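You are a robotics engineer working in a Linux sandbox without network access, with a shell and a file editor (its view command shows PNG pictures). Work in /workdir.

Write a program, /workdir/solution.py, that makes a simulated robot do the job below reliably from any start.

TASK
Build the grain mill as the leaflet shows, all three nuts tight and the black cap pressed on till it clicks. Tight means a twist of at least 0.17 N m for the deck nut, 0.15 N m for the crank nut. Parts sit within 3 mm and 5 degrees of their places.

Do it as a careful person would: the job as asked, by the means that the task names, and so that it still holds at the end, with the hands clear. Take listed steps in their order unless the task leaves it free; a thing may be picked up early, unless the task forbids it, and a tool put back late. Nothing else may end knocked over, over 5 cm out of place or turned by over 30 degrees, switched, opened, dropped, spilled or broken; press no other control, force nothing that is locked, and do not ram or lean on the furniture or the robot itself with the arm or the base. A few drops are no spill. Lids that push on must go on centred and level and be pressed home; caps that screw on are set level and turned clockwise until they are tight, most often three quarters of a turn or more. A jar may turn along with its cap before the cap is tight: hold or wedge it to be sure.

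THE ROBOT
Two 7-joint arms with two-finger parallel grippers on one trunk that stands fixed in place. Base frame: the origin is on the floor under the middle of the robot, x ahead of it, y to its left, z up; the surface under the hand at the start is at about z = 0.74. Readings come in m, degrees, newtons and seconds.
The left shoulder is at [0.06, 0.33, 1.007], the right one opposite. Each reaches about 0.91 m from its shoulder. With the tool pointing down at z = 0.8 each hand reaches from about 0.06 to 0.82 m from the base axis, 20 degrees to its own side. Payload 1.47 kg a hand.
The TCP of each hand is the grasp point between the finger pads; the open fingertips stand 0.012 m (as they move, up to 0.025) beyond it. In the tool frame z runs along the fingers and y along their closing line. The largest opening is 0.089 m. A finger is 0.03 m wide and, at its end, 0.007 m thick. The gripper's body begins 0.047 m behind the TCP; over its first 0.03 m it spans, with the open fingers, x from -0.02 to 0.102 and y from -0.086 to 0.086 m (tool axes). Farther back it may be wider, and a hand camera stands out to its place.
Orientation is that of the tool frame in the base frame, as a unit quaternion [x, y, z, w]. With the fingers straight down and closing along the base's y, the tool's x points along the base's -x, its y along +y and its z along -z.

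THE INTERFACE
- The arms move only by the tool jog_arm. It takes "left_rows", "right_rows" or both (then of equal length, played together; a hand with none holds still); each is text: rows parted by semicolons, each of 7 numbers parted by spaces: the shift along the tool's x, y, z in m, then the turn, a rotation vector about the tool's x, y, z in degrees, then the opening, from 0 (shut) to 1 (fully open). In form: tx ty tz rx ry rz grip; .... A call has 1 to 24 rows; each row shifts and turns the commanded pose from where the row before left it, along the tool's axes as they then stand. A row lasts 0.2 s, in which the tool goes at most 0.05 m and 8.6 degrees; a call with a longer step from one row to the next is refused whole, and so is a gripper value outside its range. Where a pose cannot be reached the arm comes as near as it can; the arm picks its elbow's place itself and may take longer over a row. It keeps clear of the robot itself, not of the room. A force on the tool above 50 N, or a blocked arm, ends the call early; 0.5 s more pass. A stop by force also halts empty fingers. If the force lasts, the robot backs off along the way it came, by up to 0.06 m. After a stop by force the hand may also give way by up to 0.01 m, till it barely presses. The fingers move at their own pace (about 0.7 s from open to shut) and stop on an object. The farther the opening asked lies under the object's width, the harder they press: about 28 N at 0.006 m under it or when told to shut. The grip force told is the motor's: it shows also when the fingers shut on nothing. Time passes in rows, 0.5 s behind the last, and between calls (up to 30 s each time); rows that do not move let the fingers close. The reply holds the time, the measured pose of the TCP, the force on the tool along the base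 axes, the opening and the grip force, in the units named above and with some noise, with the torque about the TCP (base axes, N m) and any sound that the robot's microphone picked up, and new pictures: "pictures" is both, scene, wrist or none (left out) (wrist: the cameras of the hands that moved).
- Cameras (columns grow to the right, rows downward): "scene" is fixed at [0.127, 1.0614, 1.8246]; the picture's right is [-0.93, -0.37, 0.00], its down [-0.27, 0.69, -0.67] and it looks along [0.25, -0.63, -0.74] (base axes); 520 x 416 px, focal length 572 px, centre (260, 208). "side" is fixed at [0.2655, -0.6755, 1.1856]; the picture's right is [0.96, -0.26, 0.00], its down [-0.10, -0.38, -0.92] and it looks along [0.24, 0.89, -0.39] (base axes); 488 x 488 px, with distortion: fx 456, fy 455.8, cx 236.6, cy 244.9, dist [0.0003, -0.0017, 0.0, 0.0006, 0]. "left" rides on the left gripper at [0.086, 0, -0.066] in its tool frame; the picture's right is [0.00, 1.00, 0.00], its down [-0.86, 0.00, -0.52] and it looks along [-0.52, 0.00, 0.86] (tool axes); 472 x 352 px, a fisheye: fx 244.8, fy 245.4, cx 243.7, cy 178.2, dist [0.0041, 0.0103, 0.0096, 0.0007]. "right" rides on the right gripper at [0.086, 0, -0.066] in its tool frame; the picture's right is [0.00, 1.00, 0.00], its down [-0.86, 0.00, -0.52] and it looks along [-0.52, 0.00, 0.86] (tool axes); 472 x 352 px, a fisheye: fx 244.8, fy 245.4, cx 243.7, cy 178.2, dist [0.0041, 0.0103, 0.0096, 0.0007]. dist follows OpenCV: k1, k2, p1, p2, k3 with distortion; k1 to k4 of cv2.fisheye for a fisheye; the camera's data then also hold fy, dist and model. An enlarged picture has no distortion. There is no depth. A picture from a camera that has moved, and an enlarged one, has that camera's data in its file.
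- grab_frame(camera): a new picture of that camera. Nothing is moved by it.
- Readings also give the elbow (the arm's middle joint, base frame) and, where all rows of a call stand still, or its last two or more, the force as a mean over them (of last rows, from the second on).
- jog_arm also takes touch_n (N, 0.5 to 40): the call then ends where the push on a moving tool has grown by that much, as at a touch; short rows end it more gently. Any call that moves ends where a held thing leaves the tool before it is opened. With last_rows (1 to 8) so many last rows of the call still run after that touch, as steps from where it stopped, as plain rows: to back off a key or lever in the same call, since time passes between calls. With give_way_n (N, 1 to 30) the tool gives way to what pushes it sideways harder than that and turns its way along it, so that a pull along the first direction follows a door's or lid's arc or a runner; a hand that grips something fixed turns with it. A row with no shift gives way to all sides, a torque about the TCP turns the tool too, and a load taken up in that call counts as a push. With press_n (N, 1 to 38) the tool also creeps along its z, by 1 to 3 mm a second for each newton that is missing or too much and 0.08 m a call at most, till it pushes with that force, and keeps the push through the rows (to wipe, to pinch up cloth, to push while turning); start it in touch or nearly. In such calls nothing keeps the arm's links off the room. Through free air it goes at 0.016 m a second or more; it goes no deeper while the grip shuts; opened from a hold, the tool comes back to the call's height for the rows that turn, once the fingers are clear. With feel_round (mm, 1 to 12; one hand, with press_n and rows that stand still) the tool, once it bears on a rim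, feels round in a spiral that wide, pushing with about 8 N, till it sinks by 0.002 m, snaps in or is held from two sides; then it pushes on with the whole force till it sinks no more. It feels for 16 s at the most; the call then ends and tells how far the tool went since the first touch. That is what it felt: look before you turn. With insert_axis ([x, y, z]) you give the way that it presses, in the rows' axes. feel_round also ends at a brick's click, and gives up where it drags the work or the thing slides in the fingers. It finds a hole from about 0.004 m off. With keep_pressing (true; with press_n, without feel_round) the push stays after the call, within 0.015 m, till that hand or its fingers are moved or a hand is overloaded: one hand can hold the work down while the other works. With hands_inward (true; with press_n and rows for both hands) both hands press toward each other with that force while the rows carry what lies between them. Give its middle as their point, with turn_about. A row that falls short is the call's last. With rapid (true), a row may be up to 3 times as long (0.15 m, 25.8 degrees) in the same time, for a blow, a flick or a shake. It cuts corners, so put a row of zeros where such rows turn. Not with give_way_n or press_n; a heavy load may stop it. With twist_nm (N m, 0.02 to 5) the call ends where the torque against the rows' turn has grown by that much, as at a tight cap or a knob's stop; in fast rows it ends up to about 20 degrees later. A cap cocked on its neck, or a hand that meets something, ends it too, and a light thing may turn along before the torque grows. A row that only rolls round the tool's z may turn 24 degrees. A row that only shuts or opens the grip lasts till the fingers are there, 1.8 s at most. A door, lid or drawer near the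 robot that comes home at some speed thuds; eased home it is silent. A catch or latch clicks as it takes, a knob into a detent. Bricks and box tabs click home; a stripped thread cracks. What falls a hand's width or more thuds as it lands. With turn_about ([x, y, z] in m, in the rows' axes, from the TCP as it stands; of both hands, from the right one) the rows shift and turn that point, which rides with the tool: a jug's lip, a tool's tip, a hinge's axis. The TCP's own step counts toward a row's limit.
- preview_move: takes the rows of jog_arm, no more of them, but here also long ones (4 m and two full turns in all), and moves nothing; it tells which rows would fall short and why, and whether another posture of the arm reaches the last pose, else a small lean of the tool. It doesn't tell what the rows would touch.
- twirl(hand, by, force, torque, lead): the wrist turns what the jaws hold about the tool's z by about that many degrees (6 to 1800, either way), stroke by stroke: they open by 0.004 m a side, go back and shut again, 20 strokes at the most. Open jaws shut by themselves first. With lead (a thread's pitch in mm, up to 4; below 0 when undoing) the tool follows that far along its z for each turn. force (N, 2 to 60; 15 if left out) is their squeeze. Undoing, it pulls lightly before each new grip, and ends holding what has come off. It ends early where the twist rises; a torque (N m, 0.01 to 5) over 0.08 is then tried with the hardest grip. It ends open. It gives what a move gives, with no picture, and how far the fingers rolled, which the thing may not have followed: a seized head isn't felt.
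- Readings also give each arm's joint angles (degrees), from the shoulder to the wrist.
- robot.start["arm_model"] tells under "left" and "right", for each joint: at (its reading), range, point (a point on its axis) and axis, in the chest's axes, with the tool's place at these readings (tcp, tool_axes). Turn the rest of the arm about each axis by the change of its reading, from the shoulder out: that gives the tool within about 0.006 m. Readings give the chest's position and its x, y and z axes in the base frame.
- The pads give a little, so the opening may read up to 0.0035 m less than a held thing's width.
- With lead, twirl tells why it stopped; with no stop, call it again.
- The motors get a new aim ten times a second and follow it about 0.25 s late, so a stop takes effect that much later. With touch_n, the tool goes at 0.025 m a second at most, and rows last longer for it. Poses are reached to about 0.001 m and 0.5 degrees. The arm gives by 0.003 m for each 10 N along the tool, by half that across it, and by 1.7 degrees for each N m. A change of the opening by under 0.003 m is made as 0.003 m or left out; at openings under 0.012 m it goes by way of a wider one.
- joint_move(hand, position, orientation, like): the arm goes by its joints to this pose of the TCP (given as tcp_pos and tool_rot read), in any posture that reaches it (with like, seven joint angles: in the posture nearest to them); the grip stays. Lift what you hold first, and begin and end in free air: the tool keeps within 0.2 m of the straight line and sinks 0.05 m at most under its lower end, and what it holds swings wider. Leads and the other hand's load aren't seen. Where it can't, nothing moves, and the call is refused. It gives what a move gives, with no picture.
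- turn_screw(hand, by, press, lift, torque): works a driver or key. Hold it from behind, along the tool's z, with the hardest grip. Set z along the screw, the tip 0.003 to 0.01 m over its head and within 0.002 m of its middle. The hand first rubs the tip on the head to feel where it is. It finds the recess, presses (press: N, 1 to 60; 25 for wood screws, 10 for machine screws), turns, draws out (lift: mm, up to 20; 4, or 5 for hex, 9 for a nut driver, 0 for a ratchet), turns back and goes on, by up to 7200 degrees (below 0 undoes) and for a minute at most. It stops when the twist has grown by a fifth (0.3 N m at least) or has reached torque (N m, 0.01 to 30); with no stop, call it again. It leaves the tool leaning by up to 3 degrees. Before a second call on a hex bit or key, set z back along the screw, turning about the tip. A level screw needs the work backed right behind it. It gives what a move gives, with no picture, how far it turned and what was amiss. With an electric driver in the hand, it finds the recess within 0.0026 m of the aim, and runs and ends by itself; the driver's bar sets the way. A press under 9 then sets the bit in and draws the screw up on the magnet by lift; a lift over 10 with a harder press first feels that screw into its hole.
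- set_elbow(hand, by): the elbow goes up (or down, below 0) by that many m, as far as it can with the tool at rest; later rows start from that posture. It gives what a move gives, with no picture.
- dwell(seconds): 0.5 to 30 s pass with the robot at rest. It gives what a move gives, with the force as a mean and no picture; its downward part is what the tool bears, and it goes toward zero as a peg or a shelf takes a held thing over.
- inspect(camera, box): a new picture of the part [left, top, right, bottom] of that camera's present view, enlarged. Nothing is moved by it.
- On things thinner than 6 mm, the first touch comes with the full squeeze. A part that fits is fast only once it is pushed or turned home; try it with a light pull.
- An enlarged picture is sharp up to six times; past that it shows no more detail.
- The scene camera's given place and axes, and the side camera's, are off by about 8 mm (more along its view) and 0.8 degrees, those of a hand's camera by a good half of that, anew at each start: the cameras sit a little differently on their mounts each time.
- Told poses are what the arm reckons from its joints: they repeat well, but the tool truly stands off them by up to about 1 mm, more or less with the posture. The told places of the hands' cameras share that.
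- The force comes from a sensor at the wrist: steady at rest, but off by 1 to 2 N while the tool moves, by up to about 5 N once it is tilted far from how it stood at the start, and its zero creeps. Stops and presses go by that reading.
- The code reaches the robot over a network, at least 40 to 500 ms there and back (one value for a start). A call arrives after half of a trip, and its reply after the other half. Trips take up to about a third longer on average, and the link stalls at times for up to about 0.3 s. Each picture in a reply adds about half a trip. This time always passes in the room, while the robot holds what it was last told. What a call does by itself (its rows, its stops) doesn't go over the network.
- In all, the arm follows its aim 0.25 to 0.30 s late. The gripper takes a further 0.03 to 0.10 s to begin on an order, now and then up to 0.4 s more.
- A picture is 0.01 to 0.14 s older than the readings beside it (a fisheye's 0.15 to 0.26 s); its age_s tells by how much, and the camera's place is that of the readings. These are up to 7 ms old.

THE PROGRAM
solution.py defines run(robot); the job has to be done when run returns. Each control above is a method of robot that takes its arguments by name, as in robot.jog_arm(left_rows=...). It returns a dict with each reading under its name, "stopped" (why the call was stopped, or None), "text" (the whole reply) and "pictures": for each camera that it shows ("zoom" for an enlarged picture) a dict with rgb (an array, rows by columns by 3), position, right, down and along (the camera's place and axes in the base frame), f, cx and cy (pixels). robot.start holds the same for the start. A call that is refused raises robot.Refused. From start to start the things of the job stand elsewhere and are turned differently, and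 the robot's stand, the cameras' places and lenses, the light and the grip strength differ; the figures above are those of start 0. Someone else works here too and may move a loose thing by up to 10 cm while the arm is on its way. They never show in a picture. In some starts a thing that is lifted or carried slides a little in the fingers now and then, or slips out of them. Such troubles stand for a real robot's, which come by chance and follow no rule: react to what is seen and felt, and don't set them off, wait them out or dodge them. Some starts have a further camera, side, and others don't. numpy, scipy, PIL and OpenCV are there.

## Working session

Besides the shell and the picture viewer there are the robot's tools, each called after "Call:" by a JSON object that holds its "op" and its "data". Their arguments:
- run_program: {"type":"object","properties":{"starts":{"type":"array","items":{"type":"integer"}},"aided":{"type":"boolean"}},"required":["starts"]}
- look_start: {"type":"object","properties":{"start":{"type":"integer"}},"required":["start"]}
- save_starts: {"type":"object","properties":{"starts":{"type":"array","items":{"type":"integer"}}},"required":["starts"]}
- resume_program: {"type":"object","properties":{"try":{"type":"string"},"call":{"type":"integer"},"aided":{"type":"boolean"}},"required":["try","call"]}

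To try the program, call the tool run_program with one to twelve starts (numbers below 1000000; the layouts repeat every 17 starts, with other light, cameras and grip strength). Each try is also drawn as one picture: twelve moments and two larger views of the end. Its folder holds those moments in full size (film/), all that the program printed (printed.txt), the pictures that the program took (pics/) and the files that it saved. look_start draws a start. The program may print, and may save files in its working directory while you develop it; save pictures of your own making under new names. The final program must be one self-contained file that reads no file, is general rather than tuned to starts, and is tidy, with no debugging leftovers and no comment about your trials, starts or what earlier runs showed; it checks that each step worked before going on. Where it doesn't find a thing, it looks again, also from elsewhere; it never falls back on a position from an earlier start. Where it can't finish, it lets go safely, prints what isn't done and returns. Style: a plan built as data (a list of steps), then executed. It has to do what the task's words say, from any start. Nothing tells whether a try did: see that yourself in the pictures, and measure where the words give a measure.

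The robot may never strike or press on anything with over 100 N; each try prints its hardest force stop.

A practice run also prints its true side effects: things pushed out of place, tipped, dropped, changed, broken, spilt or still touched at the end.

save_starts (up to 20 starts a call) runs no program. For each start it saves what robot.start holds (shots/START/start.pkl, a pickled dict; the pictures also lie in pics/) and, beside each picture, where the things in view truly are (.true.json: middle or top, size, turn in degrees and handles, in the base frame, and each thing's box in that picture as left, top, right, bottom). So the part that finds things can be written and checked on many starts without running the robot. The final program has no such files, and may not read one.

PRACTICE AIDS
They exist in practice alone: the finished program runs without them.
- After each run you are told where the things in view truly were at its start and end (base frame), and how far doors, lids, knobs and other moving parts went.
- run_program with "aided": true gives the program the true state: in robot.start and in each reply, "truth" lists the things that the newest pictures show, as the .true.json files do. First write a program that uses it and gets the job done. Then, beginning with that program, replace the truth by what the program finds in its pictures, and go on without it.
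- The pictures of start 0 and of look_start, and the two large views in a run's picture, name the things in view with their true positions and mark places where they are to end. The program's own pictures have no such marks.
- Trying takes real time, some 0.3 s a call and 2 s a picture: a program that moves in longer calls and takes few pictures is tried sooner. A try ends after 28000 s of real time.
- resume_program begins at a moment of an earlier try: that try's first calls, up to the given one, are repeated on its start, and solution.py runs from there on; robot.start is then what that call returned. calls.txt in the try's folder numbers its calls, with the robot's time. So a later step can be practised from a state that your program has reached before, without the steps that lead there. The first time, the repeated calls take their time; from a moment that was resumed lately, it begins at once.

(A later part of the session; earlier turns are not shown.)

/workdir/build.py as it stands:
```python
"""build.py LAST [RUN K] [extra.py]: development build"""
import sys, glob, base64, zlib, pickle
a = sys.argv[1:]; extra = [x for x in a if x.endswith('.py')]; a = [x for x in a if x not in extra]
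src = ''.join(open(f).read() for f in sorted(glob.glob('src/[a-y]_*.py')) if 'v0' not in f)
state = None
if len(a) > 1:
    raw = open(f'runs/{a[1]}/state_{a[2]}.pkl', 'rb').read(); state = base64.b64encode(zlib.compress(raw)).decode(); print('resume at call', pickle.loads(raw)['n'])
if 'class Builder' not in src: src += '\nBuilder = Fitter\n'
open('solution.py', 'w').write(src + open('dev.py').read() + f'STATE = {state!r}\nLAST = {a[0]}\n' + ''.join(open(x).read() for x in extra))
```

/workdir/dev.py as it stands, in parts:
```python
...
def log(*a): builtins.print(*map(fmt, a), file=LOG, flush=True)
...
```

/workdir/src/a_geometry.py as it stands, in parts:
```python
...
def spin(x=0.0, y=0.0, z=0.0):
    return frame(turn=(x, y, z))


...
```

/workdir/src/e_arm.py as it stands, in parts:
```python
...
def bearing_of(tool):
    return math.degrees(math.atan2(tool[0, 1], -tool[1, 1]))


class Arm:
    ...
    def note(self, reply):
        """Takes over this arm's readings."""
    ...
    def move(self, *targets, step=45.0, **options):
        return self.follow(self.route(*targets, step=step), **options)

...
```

```bash
cd /workdir && cat > /tmp/x1.py <<'E'

def extra(bench, robot):
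    arm = bench.arms[0]; robot.n = 541
    arm.note(robot.dwell(seconds=0.5)); arm.aim = arm.pose; arm.opening = 32
    arm.move(arm.aim @ spin(z=60))
    for tq in (0.22, 0.22, 0.3, 0.4, 0.5, 0.7, 1.0):
        r = robot.twirl(hand='left', by=120, lead=1.0, torque=tq, force=30); arm.note(r)
        log('  tq', tq, 'bearing %.0f' % bearing_of(arm.pose), arm.force, 100 * arm.torque, arm.width, r['clock'], [k for k in r if not k.startswith(('left_', 'right_'))])
E
python build.py 10 024_start0 10 /tmp/x1.py
```

```text
resume at call 457
```

Call:
{"op": "resume_program", "data": {"try": "026_start0", "call": 541}}

```text
start 0: the program ran to its end; ended at 985 s after 9 calls; force stops 0; side effects: none; picture: runs/027_start0/film.png
truly, at the start (base frame, m): mill base middle [0.616, 0.151, 0.798], turned -87.0 degrees; notched side panel middle [0.671, 0.506, 0.783], turned -103.0 degrees; plain back panel middle [0.706, 0.497, 0.783], turned -103.0 degrees; notched side panel middle [0.741, 0.489, 0.783], turned -103.0 degrees; meal drawer middle [0.607, 0.352, 0.776], turned -90.0 degrees; spindle bridge middle [0.431, 0.245, 0.75], turned 53.0 degrees; square spindle middle [0.666, 0.027, 0.806], turned -73.0 degrees; gap ring middle [0.563, -0.106, 0.743], turned 7.0 degrees; cone burr middle [0.431, -0.184, 0.75], turned 45.0 degrees; bearing sleeve middle [0.658, -0.203, 0.765], turned -119.0 degrees; mill deck middle [0.482, 0.528, 0.754], turned 148.0 degrees; ring burr middle [0.575, 0.008, 0.753], turned 25.0 degrees; copper hopper middle [0.702, -0.088, 0.762], turned -90.0 degrees; mill crank middle [0.558, -0.166, 0.766], turned 24.0 degrees; crank grip middle [0.462, -0.007, 0.755], turned -6.0 degrees; deck nut middle [0.506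, 0.171, 0.746], turned -40.0 degrees
truly, at the end (base frame, m): mill base middle [0.616, 0.151, 0.798], turned -87.0 degrees; notched side panel middle [0.614, 0.199, 0.795], turned -177.0 degrees; notched side panel middle [0.619, 0.103, 0.795], turned -177.0 degrees; meal drawer middle [0.602, 0.149, 0.794], turned -87.0 degrees; spindle bridge middle [0.617, 0.151, 0.803], turned -87.0 degrees; square spindle middle [0.617, 0.151, 0.857], turned -87.0 degrees; cone burr middle [0.616, 0.151, 0.834], turned 92.0 degrees; bearing sleeve middle [0.658, -0.203, 0.765], turned -119.0 degrees; mill deck middle [0.616, 0.152, 0.839], turned -87.0 degrees; ring burr middle [0.616, 0.151, 0.84], turned 45.0 degrees; copper hopper middle [0.702, -0.088, 0.762], turned -90.0 degrees; mill crank middle [0.558, -0.166, 0.766], turned 24.0 degrees; crank grip middle [0.462, -0.007, 0.755], turned -6.0 degrees; deck nut middle [0.506, 0.171, 0.746], turned -40.0 degrees; deck nut middle [0.566, 0.196, 0.851], turned -22.0 degrees; crank nut middle [0.534, 0.264, 0.745], turned -65.0 degrees
```

```bash
cd /workdir && grep -v -E "crept|jaws" runs/027_start0/log.txt | cut -c1-420
```

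```text
END #457
   #544 twirl fingers rolled: 20.0 strokes: 2 stopped: the twist at the wrist rose to the torque asked for
  tq 0.22 bearing 16 [-0.4 -0.5 0.0] [6.0 -6.0 -1.0] 34.00 884.80 ['stopped', 'text', 'clock', 'chest position', 'chest axes', 'fingers rolled', 'strokes', 'pictures']
   #545 twirl fingers rolled: 97.0 strokes: 3 stopped: the twist at the wrist rose to the torque asked for
  tq 0.22 bearing -95 [-0.1 -1.0 0.0] [14.0 -1.0 0.0] 33.30 901.90 ['stopped', 'text', 'clock', 'chest position', 'chest axes', 'fingers rolled', 'strokes', 'pictures']
   #546 twirl fingers rolled: 120.0 strokes: 3
  tq 0.30 bearing -90 [0.0 -0.9 0.1] [13.0 0.0 0.0] 34.00 918.40 ['stopped', 'text', 'clock', 'chest position', 'chest axes', 'fingers rolled', 'strokes', 'pictures']
   #547 twirl fingers rolled: 120.0 strokes: 3
  tq 0.40 bearing -90 [-0.2 -0.9 0.4] [13.0 -3.0 -1.0] 34.00 935.40 ['stopped', 'text', 'clock', 'chest position', 'chest axes', 'fingers rolled', 'strokes', 'pictures']
   #548 twirl fingers rolled: 120.0 strokes: 3
  tq 0.50 bearing -90 [-0.1 -0.9 0.2] [12.0 0.0 0.0] 34.30 952.40 ['stopped', 'text', 'clock', 'chest position', 'chest axes', 'fingers rolled', 'strokes', 'pictures']
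   #549 twirl fingers rolled: 120.0 strokes: 3
  tq 0.70 bearing -90 [-0.2 -0.9 0.3] [13.0 -2.0 -1.0] 33.30 969.10 ['stopped', 'text', 'clock', 'chest position', 'chest axes', 'fingers rolled', 'strokes', 'pictures']
   #550 twirl fingers rolled: 120.0 strokes: 3
  tq 1.00 bearing -89 [0.0 -1.1 0.2] [16.0 0.0 -1.0] 33.30 984.90 ['stopped', 'text', 'clock', 'chest position', 'chest axes', 'fingers rolled', 'strokes', 'pictures']
```

```bash
cd /workdir && wc -l src/*.py && cat src/a_geometry.py src/b_parts.py
```

```text
  220 src/a_geometry.py
  108 src/b_parts.py
  214 src/c_vision.py
  142 src/d_find.py
  201 src/e_arm.py
   88 src/f_plan.py
  182 src/g_bench.py
  272 src/h_work.py
 1427 total
import functools
import itertools
import math
from dataclasses import dataclass, field

import cv2
import numpy as np
from scipy.spatial.transform import Rotation

# ----------------------------------------------------------------------------
# Poses (4 x 4 matrices) and solid shapes
# ----------------------------------------------------------------------------

UP = np.array([0.0, 0.0, 1.0])


def frame(position=(0, 0, 0), turn=(0, 0, 0)):
    """The pose with this position and this rotation vector (degrees)."""
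    pose = np.eye(4)
    pose[:3, :3] = cv2.Rodrigues(np.radians(np.asarray(turn, float)))[0]
    pose[:3, 3] = position
    return pose


def shift(x=0.0, y=0.0, z=0.0):
    return frame((x, y, z))


def spin(x=0.0, y=0.0, z=0.0):
    return frame(turn=(x, y, z))


def moved(pose, by):
    """The pose shifted along the base axes."""
    return frame(by) @ pose


def inverse(pose):
    out = np.eye(4)
    out[:3, :3] = pose[:3, :3].T
    out[:3, 3] = -pose[:3, :3].T @ pose[:3, 3]
    return out


def apply(pose, points):
    return np.asarray(points, float) @ pose[:3, :3].T + pose[:3, 3]


def rotation_vector(pose):
    return Rotation.from_matrix(pose[:3, :3]).as_rotvec(degrees=True)


def heading(pose):
    return math.degrees(math.atan2(pose[1, 0], pose[0, 0]))


def tilt(pose):
    return math.degrees(math.acos(np.clip(pose[2, 2], -1, 1)))


def wrap(angle, period=360.0):
    return (angle + period / 2) % period - period / 2


def norm(vectors):
    return np.sqrt(np.sum(np.square(vectors), axis=-1))


def unit(vectors):
    return vectors / np.maximum(norm(vectors), 1e-9)[..., None]


def samples(count):
    """Evenly spread fractions between 0 and 1."""
    count = max(int(count), 1)
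    return (np.arange(count) + 0.5) / count


class Box:
    """An axis-parallel box; each side is a range, or a half width about 0."""

    def __init__(self, x, y, z):
        spans = np.array([(-s, s) if np.isscalar(s) else sorted(s) for s in (x, y, z)], float)
        self.low, self.high = spans.T

    def distance(self, points):
        over = np.abs(points - (self.low + self.high) / 2) - (self.high - self.low) / 2
        return np.maximum(np.maximum(over[..., 0], over[..., 1]), over[..., 2])

    def creases(self, pitch):
        for axis in range(3):
            along = np.eye(3)[axis]
            length = self.high[axis] - self.low[axis]
            for corner in itertools.product(*zip(self.low, self.high)):
                if corner[axis] == self.low[axis]:
                    points = corner + np.outer(samples(length / pitch + 0.137) * length, along)
                    yield points, np.tile(along, (len(points), 1))

    def outlines(self, eye, pitch):
        return ()


class Cone:
    """A cylinder or cut cone along z, from radius r0 at z0 to radius r1 at z1."""

    def __init__(self, z0, z1, r0, r1=None, x=0.0, y=0.0):
        self.z0, self.z1, self.r0, self.r1 = z0, z1, r0, r0 if r1 is None else r1
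        self.x, self.y = x, y
        self.slope = (self.r1 - r0) / (z1 - z0)
        wide = max(r0, self.r1)
        self.low, self.high = np.array([x - wide, y - wide, z0]), np.array([x + wide, y + wide, z1])

    def radius(self, z):
        return self.r0 + self.slope * (z - self.z0)

    def distance(self, points):
        z = points[..., 2]
        out = np.hypot(points[..., 0] - self.x, points[..., 1] - self.y) - self.radius(z)
        return np.maximum(out / math.hypot(1, self.slope), np.maximum(self.z0 - z, z - self.z1))

    def creases(self, pitch):
        for z, r in ((self.z0, self.r0), (self.z1, self.r1)):
            angle = 2 * np.pi * samples(max(32, 2 * np.pi * r / pitch))
            cos, sin, zero = np.cos(angle), np.sin(angle), np.zeros(len(angle))
            yield np.stack([self.x + r * cos, self.y + r * sin, z + zero], 1), np.stack([-sin, cos, zero], 1)

    def outlines(self, eye, pitch):
        """The two lines along which the mantle turns away from the eye."""
        away = math.hypot(eye[0] - self.x, eye[1] - self.y)
        if abs(self.radius(eye[2])) >= away:
            return
        z = self.z0 + (self.z1 - self.z0) * samples((self.z1 - self.z0) / pitch + 0.137)
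        for side in (-1, 1):
            angle = math.atan2(eye[1] - self.y, eye[0] - self.x) + side * math.acos(self.radius(eye[2]) / away)
            cos, sin = math.cos(angle), math.sin(angle)
            points = np.stack([self.x + self.radius(z) * cos, self.y + self.radius(z) * sin, z], 1)
            yield points, np.tile(unit(np.array([self.slope * cos, self.slope * sin, 1])), (len(z), 1))


def lathe(*profile, x=0.0, y=0.0):
    """The cones of a turned profile, given as (z, radius) from the bottom up."""
    return [Cone(z0, z1, r0, r1, x, y) for (z0, r0), (z1, r1) in zip(profile, profile[1:]) if z1 > z0]


def bore(z0, z1, radius, chamfer=0.0, x=0.0, y=0.0):
    """A round hole right through, with a chamfer at both mouths."""
    mouth = radius + chamfer
    return [Cone(z0 - 9, z1 + 9, radius, radius, x, y),
            *lathe((z0, mouth), (z0 + chamfer, radius), (z1 - chamfer, radius), (z1, mouth), x=x, y=y)]


def square_hole(z0, z1, half):
    return [Box(half, half, (z0 - 9, z1 + 9)), Box(half, half, (z0, z1))]


class Shape:
    """Solids less hollows, plus inserts that stand in the hollows, less holes through it all."""

    def __init__(self, solids, hollows=(), inserts=(), holes=(), pitch=1.5):
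        self.solids, self.hollows, self.inserts, self.holes = map(list, (solids, hollows, inserts, holes))
        self.pitch = pitch
        self.low = np.min([s.low for s in self.solids + self.inserts], 0)
        self.high = np.max([s.high for s in self.solids + self.inserts], 0)
        self.middle = (self.low + self.high) / 2
        self.radius = float(norm(self.high - self.middle))
        self.corners = np.array(list(itertools.product(*zip(self.low, self.high))))
        self.crease_points, self.crease_tangents = self._real_creases()
        self.sparse = self.crease_points[np.unique(np.round(self.crease_points / 3), axis=0, return_index=True)[1]]

    def distance(self, points, reach=10.0):
        """Roughly the signed distance to the surface; right up to reach."""
        out = np.full(points.shape[:-1], float(reach))
        near = np.all((points > self.low - reach) & (points < self.high + reach), -1)
        if near.any():
            close = points[near]
            value = np.min([s.distance(close) for s in self.solids], 0)
            for hollow in self.hollows:
                value = np.maximum(value, -hollow.distance(close))
            for insert in self.inserts:
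                value = np.minimum(value, insert.distance(close))
            for hole in self.holes:
                value = np.maximum(value, -hole.distance(close))
            out[near] = np.minimum(value, reach)
        return out

    def _real_creases(self):
        """The pieces' edges, without those that are buried or lie in a flat face."""
        pieces = self.solids + self.hollows + self.inserts + self.holes
        lines = [line for piece in pieces for line in piece.creases(self.pitch)]
        points, tangents = (np.concatenate(part) for part in zip(*lines))
        first = np.unique(np.round(points * 4), axis=0, return_index=True)[1]
        points, tangents = points[first], tangents[first]
        across = unit(np.cross(tangents, [0.31, 0.53, 0.79]))
        angle = 2 * np.pi * samples(24)[:, None, None]
        ring = points + 0.25 * (np.cos(angle) * across + np.sin(angle) * np.cross(tangents, across))
        filled = np.sum(self.distance(ring) < 1e-6, 0)
        keep = (filled > 1) & (filled < 23) & (np.abs(filled - 12) > 1)
        return points[keep], tangents[keep]

    def edges(self, eye):
        """Points and tangents of all creases, and of the outlines as seen from the eye."""
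        lines = [(self.crease_points, self.crease_tangents)]
        for solid in self.solids + self.inserts:
            for points, tangents in solid.outlines(eye, self.pitch):
                on_surface = np.abs(self.distance(points)) < 0.1
                lines.append((points[on_surface], tangents[on_surface]))
        return tuple(np.concatenate(part) for part in zip(*lines))


def clearance(body, others, reach=12.0):
    """The least gap between a body and others, all given as (shape, pose); reach at the most."""
    shape, pose = body
    least = reach
    for other, other_pose in others:
        between = inverse(pose) @ other_pose
        box = apply(between, other.corners)
        if np.all(box.min(0) < shape.high + reach) and np.all(box.max(0) > shape.low - reach):
            least = min(least, shape.distance(apply(between, other.sparse), reach).min(),
                        other.distance(apply(inverse(between), shape.sparse), reach).min())
    return least


# ----------------------------------------------------------------------------
# The kit and the gripper, in millimetres. A part's origin is in its underside.
# ----------------------------------------------------------------------------

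def base_shape():
    """Plate, grooved posts and studs; the drawer's side is -y."""
    z = (17, 93)
    solids = [Box(74.7, 74.7, (0, 17))]
    for s in (-1, 1):
        inner, groove, outer = (38.1 * s, 43.6 * s), (43.6 * s, 52.5 * s), (52.5 * s, 58 * s)
        solids += [Box(inner, (-58, -38.1), z), Box(groove, (-58, -43.6), z), Box(outer, (-58, -38.1), z),
                   Box(inner, (38.1, 43.6), z), Box(outer, (38.1, 43.6), z),
                   Box((43.6 * s, 58 * s), (43.6, 52.5), z), Box((38.1 * s, 58 * s), (52.5, 58), z),
                   *lathe((93, 3), (116, 3), (117, 2), x=48 * s, y=48 * s)]
    return Shape(solids, pitch=2.0)


def panel_boxes(notched, y=0.0, z=0.0):
    faces = (y - 3.9, y + 3.9)
    if not notched:
        return [Box(42.8, faces, (z, z + 73.8))]
    return [Box(8.55, faces, (z, z + 38.4))] + [Box((8.55 * s, 42.8 * s), faces, (z, z + 73.8)) for s in (-1, 1)]


def bridge_shape():
    solids = [Cone(0, 19.9, 11)]
    for s in (-1, 1):
        solids += [Box((8.5 * s, 43.3 * s), 10.55, (0, 11.5)), Box((43.3 * s, 51.7 * s), 7.55, (3.9, 11.5))]
    return Shape(solids, [Cone(2, 29, 4.3), Cone(18.9, 19.9, 4.3, 5.3)], pitch=1.2)


def hopper_shape():
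    return Shape(lathe((0, 20), (7.2, 20), (36.2, 47), (44, 47)),
                 lathe((0, 17.2), (7.2, 17.2), (36.2, 43.5), (44, 43.5))
                 + [Cone(-20, 70, 17.1), Cone(22, 70, 30.5), Cone(31, 70, 38.5), Cone(36.3, 70, 43.4)],
                 [Cone(36, 44, 13.5)] + [Box((12 * s, 45 * s), 4, (39, 44)) for s in (-1, 1)], bore(36, 44, 9.35, 1.0))


def nut_shape(height, radius):
    return Shape([Cone(0, height, radius), Cone(1.2, height - 1.2, radius + 0.3)], bore(0, height, 3.4, 0.65), pitch=0.7)


SHAPES = {
    'base': base_shape(),
    'plain panel': Shape(panel_boxes(False)),
    'notched panel': Shape(panel_boxes(True)),
    'drawer': Shape([Box(36.5, (-41, -33.3), (0, 71.8)), Box(36, (-33.3, 56.7), (0, 29.4)), Box(5, (-56.3, -41), (19, 29))],
                    [Box(31.2, (-33.3, 52), (3.7, 29.4)), Box(31.2, (-33.3, 52), (3.7, 40))]),
    'bridge': bridge_shape(),
    'spindle': Shape([Cone(0, 18, 4), Cone(18, 21, 8), Box(3.88, 3.88, (21, 109.5)),
                      *lathe((109.5, 2.9), (121, 2.9), (122, 2))], pitch=1.0),
    'gap ring': Shape([Cone(0, 7, 10.5)], bore(0, 7, 6.08, 0.7), pitch=0.7),
    'cone burr': Shape([Cone(0, 21, 17.5, 11.05)], square_hole(0, 21, 4.45), pitch=0.7),
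    'deck': Shape([Box(59.9, 59.9, (0, 11.9))],
                  bore(0, 11.9, 24.4) + bore(0, 11.9, 3.55, x=48, y=48) + bore(0, 11.9, 3.55, x=-48, y=-48)),
    'ring burr': Shape(lathe((0, 23.45), (18, 23.45), (18, 29), (27, 29)),
                       lathe((-9, 18.8), (0, 18.8), (12, 16.8), (18, 16.8), (18, 21), (26, 21), (27, 22), (36, 22))
                       + [Cone(-20, 50, 16.7), Cone(18.1, 50, 20.9)],
                       pitch=1.0),
    'deck nut': nut_shape(12, 10.95),
    'hopper': hopper_shape(),
    'sleeve': Shape([Cone(0, 50, 8.95)], bore(0, 50, 6.03, 0.7), pitch=0.8),
    'crank': Shape([Cone(0, 12, 11.2), Box((9, 66), 5.85, (1.8, 9.8)), Cone(0, 12, 8.9, x=72.3),
                    *lathe((12, 3.47), (51.3, 3.47), (52, 2.8), x=72.3)], square_hole(0, 12, 4.45), pitch=1.0),
    'crank nut': nut_shape(11, 12.45),
    'crank grip': Shape(lathe((0, 9), (8, 12.5), (22, 12.5), (30, 9)), bore(0, 30, 3.8, 0.8), pitch=0.8),
    'cap': Shape(lathe((0, 8), (11, 8), (14, 5)), pitch=0.6),
    'rack': Shape([Box(34.8, (y0, y1), (0, 19.2)) for y0, y1 in ((-52, -40.5), (-31.5, -4.5), (4.5, 31.5), (40.5, 52))]
                  + [Box(34.8, 52, (0, 6))]),
    'stand': Shape([Cone(0, 20, 24)], [Cone(5, 29, 4.4)], pitch=1.0),
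}
RACK_SLOTS = (-36, 0, 36)
SHAPES['loaded rack'] = Shape(SHAPES['rack'].solids + [box for y in RACK_SLOTS for box in panel_boxes(y != 0, y, 6)], pitch=2.5)

FULL_OPENING = 89.0
PAD_HALF_WIDTH = 16.0


def finger_reach(opening):
    """How far the fingertips stand beyond the TCP: they swing on 55 mm links."""
    return math.sqrt(55 ** 2 - (35.5 - (FULL_OPENING - opening) / 2) ** 2) - 29.7


@functools.lru_cache(maxsize=None)
def finger_shape(opening):
    tip, face = finger_reach(opening), opening / 2
    solids = [Box(26, 51, (-80, -46))]
    for s in (-1, 1):
        def across(y0, y1):
            return (face + y0) * s, (face + y1) * s
        solids += [Box(PAD_HALF_WIDTH, across(0, 6.8), (tip - 41.5, tip)),
                   Box(9.5, across(6.8, 12.3), (tip - 41.5, tip - 7.5)),
                   Box(14, across(2.5, 19), (tip - 62, tip - 41.5)),
                   Box(11, across(19, 33), (tip - 72, tip - 47)),
                   Box(8, (45 * s, (62 + 0.3 * opening) * s), (tip - 100, tip - 57)),
                   Box(15, (12 * s, (face + 14) * s), (-52, tip - 56))]
    return Shape(solids, pitch=3.0)


HAND_BODY = Shape([Box(32, 49, (-115, -80)), Box(39, 44, (-160, -115)), Box(50, 50, (-270, -160)),
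                   Box((-57, -32), 17, (-124, -81)), Box((74, 110), 14, (-94, -58)),
                   Box((55, 84), 7, (-113, -82)), Box((32, 55), 7, (-132, -102))], pitch=4.0)


def hand_bodies(tool, opening):
    return [(finger_shape(round(opening)), tool), (HAND_BODY, tool)]
```

```bash
cd /workdir && cat src/c_vision.py
```

```text
# ----------------------------------------------------------------------------
# Pictures, and fitting a shape's edges to them
# ----------------------------------------------------------------------------

RAY_STEPS = np.concatenate([np.arange(0.6, 6, 0.9), np.arange(6, 40, 2.0), np.arange(40, 150, 3.5)])


def told_pose(picture):
    pose = frame(1000 * np.asarray(picture['position']))
    pose[:3, :3] = Rotation.from_matrix(np.stack([picture[axis] for axis in ('right', 'down', 'along')], 1)).as_matrix()
    return pose


class View:
    """An enlarged picture of a hand camera."""

    def __init__(self, picture, tool, mount, opening):
        self.tool, self.pose, self.opening = tool, tool @ mount, opening
        self.focal = float(picture['f'])
        self.centre = np.array([picture['cx'], picture['cy']], float) - 0.5
        self.rgb = picture['rgb']
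        self.size = np.array(self.rgb.shape[1::-1])
        tones = cv2.GaussianBlur(np.sqrt(self.rgb.astype(np.float32) + 6), (0, 0), 1.0)
        self.slopes = [cv2.Sobel(tones, cv2.CV_32F, *order, scale=1 / 8) for order in ((1, 0), (0, 1))]
        self.noise = max(float(np.percentile(norm(self.slopes[0][::3, ::3]), 35)), 0.006)
        self._edge_maps = {}

    def pixels(self, in_camera):
        return in_camera[..., :2] / np.maximum(in_camera[..., 2:], 1.0) * self.focal + self.centre

    def project(self, points):
        return self.pixels(apply(inverse(self.pose), points))

    def shows(self, pixels, border=2):
        return np.all((pixels > border) & (pixels < self.size - 1 - border), -1)

    def on_level(self, pixels, z):
        """Where the rays through these pixels meet the level z."""
        flat = (np.asarray(pixels, float) - self.centre) / self.focal
        rays = np.concatenate([flat, np.ones(flat.shape[:-1] + (1,))], -1) @ self.pose[:3, :3].T
        return self.pose[:3, 3] + rays * ((z - self.pose[2, 3]) / np.minimum(rays[..., 2:], -1e-3))

    def strength(self, pixels, normals):
        """How sharply the picture changes along the normals, in units of its noise; pixels are n x m x 2."""
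        x, y = np.ascontiguousarray(np.moveaxis(pixels, -1, 0), np.float32)
        gx, gy = (cv2.remap(slope, x, y, cv2.INTER_LINEAR) for slope in self.slopes)
        nx, ny = normals[:, 0, None, None], normals[:, 1, None, None]
        return np.maximum(norm(gx * nx + gy * ny) - 0.5 * norm(gx * ny - gy * nx), 0) / self.noise

    def edge_maps(self, slack):
        """For eight directions of the normal, how clear an edge lies within so many pixels (0 to 1)."""
        if not self._edge_maps:
            angle = np.pi * np.arange(8) / 8
            gx, gy = self.slopes
            maps = []
            for nx, ny in zip(np.cos(angle).astype(np.float32), np.sin(angle).astype(np.float32)):
                power = np.maximum(norm(gx * nx + gy * ny) - 0.5 * norm(gx * ny - gy * nx), 0) / self.noise
                power = np.maximum(power - cv2.blur(power, (9, 9)) * 0.7 - 1, 0)
                maps.append(power / (power + 4))
            self._edge_maps[0] = np.array(maps)
        if slack not in self._edge_maps:
            disc = cv2.getStructuringElement(cv2.MORPH_ELLIPSE, (2 * slack + 1,) * 2)
            self._edge_maps[slack] = np.array([cv2.GaussianBlur(cv2.dilate(m, disc), (0, 0), 0.3 + slack / 2)
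                                               for m in self._edge_maps[0]])
        return self._edge_maps[slack]

    def scale(self, point):
        """Millimetres a pixel at that point."""
        return float(apply(inverse(self.pose), point)[2]) / self.focal

    def edges_across(self, pixels, normals, reach):
        """Offsets and weights of the picture's edges along each normal."""
        offsets = np.arange(-math.ceil(reach) - 2, math.ceil(reach) + 3, dtype=float)
        power = self.strength(pixels[:, None] + offsets[None, :, None] * normals[:, None], normals)
        before, here, after = power[:, :-2], power[:, 1:-1], power[:, 2:]
        peak = (here >= before) & (here > after) & (here > 2.5)
        where = offsets[1:-1] + np.where(peak, 0.5 * (after - before) / np.maximum(2 * here - before - after, 1e-6), 0)
        rival = cv2.dilate(here, np.ones((1, 9), np.uint8))
        return where, peak * here ** 2 / (here ** 2 + 0.5 * rival ** 2 + 40) * 1.5


def hidden(points, eye, bodies):
    """Which points cannot be seen from the eye for the bodies, given as (shape, pose)."""
    rays = unit(eye - points)
    out = np.zeros(len(points), bool)
    for shape, pose in bodies:
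        local = inverse(pose)
        start, along = apply(local, points), rays @ local[:3, :3].T
        with np.errstate(divide='ignore', invalid='ignore'):
            sides = np.stack([(shape.low - start) / along, (shape.high - start) / along])
        enter, leave = np.maximum(np.nanmax(sides.min(0), 1), 0), np.nanmin(sides.max(0), 1)
        test = np.flatnonzero((leave > enter + 0.3) & (enter < norm(eye - points) - 25) & ~out)
        if len(test):
            steps = enter[test, None] + RAY_STEPS[RAY_STEPS < (leave - enter)[test].max() + 1]
            probes = start[test, None] + steps[..., None] * along[test, None]
            out[test] = np.any(shape.distance(probes, 0.01) < -0.05, 1)
    return out


def visible_edges(shape, pose, view, bodies=(), most=1400):
    """Edge points and tangents (in the shape's frame) that the view can see, and the length that each stands for."""
    eye = view.pose[:3, 3]
    points, tangents = shape.edges(apply(inverse(pose), eye))
    keep = np.flatnonzero(view.shows(view.project(apply(pose, points))))
    length = shape.pitch * max(len(keep) / most, 1)
    keep = np.random.default_rng(0).permutation(keep)[:most]
    bodies = [(shape, pose), (finger_shape(round(view.opening)), view.tool), *bodies]
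    keep = keep[~hidden(apply(pose, points[keep]), eye, bodies)]
    return points[keep], tangents[keep], length


def edge_pixels(view, pose, points, tangents):
    """Pixels and unit normals of a shape's edge points."""
    pixels = view.project(apply(pose, points))
    along = unit(view.project(apply(pose, points + 0.2 * tangents)) - pixels)
    return pixels, np.stack([-along[:, 1], along[:, 0]], 1)


def nudged(pose, change):
    """The pose shifted by change[:3] and turned about its own origin by change[3:], both in base axes."""
    out = frame(turn=change[3:]) @ pose
    out[:3, 3] = pose[:3, 3] + change[:3]
    return out


def change_between(pose, other):
    return np.concatenate([other[:3, 3] - pose[:3, 3], rotation_vector(other @ inverse(pose))])


def belief(spread, axes=np.eye(4), pivot=(0, 0, 0)):
    """The information matrix of a pose known to these spreads of shift and turn, along these axes.

    The pivot is the point, from the pose's origin, that the spreads of shift hold for."""
    lever = np.eye(6)
    lever[:3, 3:] = np.radians(np.cross(np.eye(3), pivot)).T
    to_axes = np.kron(np.eye(2), axes[:3, :3].T) @ lever
    return to_axes.T @ np.diag(1 / np.square(spread)) @ to_axes


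def grid(radius, step, axes=np.eye(4)[:3, :2]):
    """Shifts that cover a disc in the plane of two axes."""
    line = np.arange(-math.floor(radius / step), math.floor(radius / step) + 1) * step
    flat = np.stack(np.meshgrid(line, line), -1).reshape(-1, 2)
    return flat[norm(flat) <= radius] @ axes.T


def best_shift(shape, pose, view, shifts, slack, bodies=()):
    """The shifted pose whose edges lie best on the picture's, and how well (0 to 1)."""
    points, tangents, _ = visible_edges(shape, pose, view, bodies, most=400)
    if len(points) < 12:
        return pose, 0.0
    _, normals = edge_pixels(view, pose, points, tangents)
    direction = np.round(np.arctan2(normals[:, 1], normals[:, 0]) / np.pi * 8).astype(int) % 8
    pixels = np.clip(np.round(view.project(apply(pose, points) + shifts[:, None])).astype(int), 0, view.size - 1)
    scores = view.edge_maps(slack)[direction, pixels[..., 1], pixels[..., 0]].mean(1)
    return moved(pose, shifts[np.argmax(scores)]), float(scores.max())


@dataclass
class Fit:
    pose: np.ndarray
    information: np.ndarray
    support: float
    length: float


def fit_edges(shape, pose, view, prior, bodies=(), widths=(4, 3, 2, 1.5, 1, 1), anchor=None):
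    """Moves the shape till its edges lie on the picture's. The prior draws it toward the anchor pose."""
    anchor = pose if anchor is None else anchor
    information, support, seen_from = np.zeros((6, 6)), np.zeros(1), None
    for width in widths:
        if seen_from is None or norm(apply(pose, shape.corners) - seen_from).max() > 1.0:
            seen_from = apply(pose, shape.corners)
            points, tangents, length = visible_edges(shape, pose, view, bodies)
        if len(points) < 12:
            return Fit(pose, information, 0.0, 0.0)
        pixels, normals = edge_pixels(view, pose, points, tangents)
        offsets, weights = view.edges_across(pixels, normals, 3 * width + 1)
        scale = view.scale(apply(pose, shape.middle))
        weights = weights * np.exp(-0.5 * (offsets / math.hypot(width, 0.08 / scale)) ** 2)
        mass = weights.sum(1)
        misses, support = (weights * offsets).sum(1) / np.maximum(mass, 1e-9), mass / (mass + 0.3)
        placed = apply(pose, points)
        depth = apply(inverse(view.pose), placed)[:, 2:]
        lens = np.column_stack([normals * view.focal, -np.sum(normals * (pixels - view.centre), 1)])
        push = lens / depth @ view.pose[:3, :3].T
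        slopes = np.hstack([push, np.radians(np.cross(placed - pose[:3, 3], push))])
        trust = support * length / 8 / (0.4 ** 2 + (0.1 / scale) ** 2)
        information = slopes.T @ (slopes * trust[:, None])
        pull = slopes.T @ (trust * misses) + prior @ change_between(pose, anchor)
        pose = nudged(pose, np.linalg.solve(information + prior, pull))
    return Fit(pose, information, float(support.mean()), len(points) * length)


def solve_mount(views, fits, pose):
    """The error in the camera's mount and a thing's pose, from fits of that thing in views from several sides."""
    priors = np.concatenate([[4.0] * 3, [0.5] * 3, [30, 30, 0.5, 0.1, 0.1, 10]])
    arm_scatter = np.diag(np.square([0.35] * 3 + [0.06] * 3))
    unknowns = np.zeros(12)

    def misses(values):
        error, placed = frame(values[:3], values[3:6]), nudged(pose, values[6:])
        return [change_between(fit.pose, view.pose @ inverse(view.pose @ error) @ placed) for view, fit in zip(views, fits)]

    weights = [np.linalg.inv(np.linalg.inv(fit.information + 1e-6 * np.eye(6)) + arm_scatter) for fit in fits]
    for _ in range(3):
        here = np.array(misses(unknowns))
        slopes = np.stack([(misses(unknowns + 0.01 * axis) - here) / 0.01 for axis in np.eye(12)], -1)
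        matrix = np.diag(priors ** -2.0) + sum(s.T @ w @ s for s, w in zip(slopes, weights))
        pull = unknowns / priors ** 2 + sum(s.T @ w @ m for s, w, m in zip(slopes, weights, here))
        unknowns -= np.linalg.solve(matrix, pull)
    return frame(unknowns[:3], unknowns[3:6]), nudged(pose, unknowns[6:])
```

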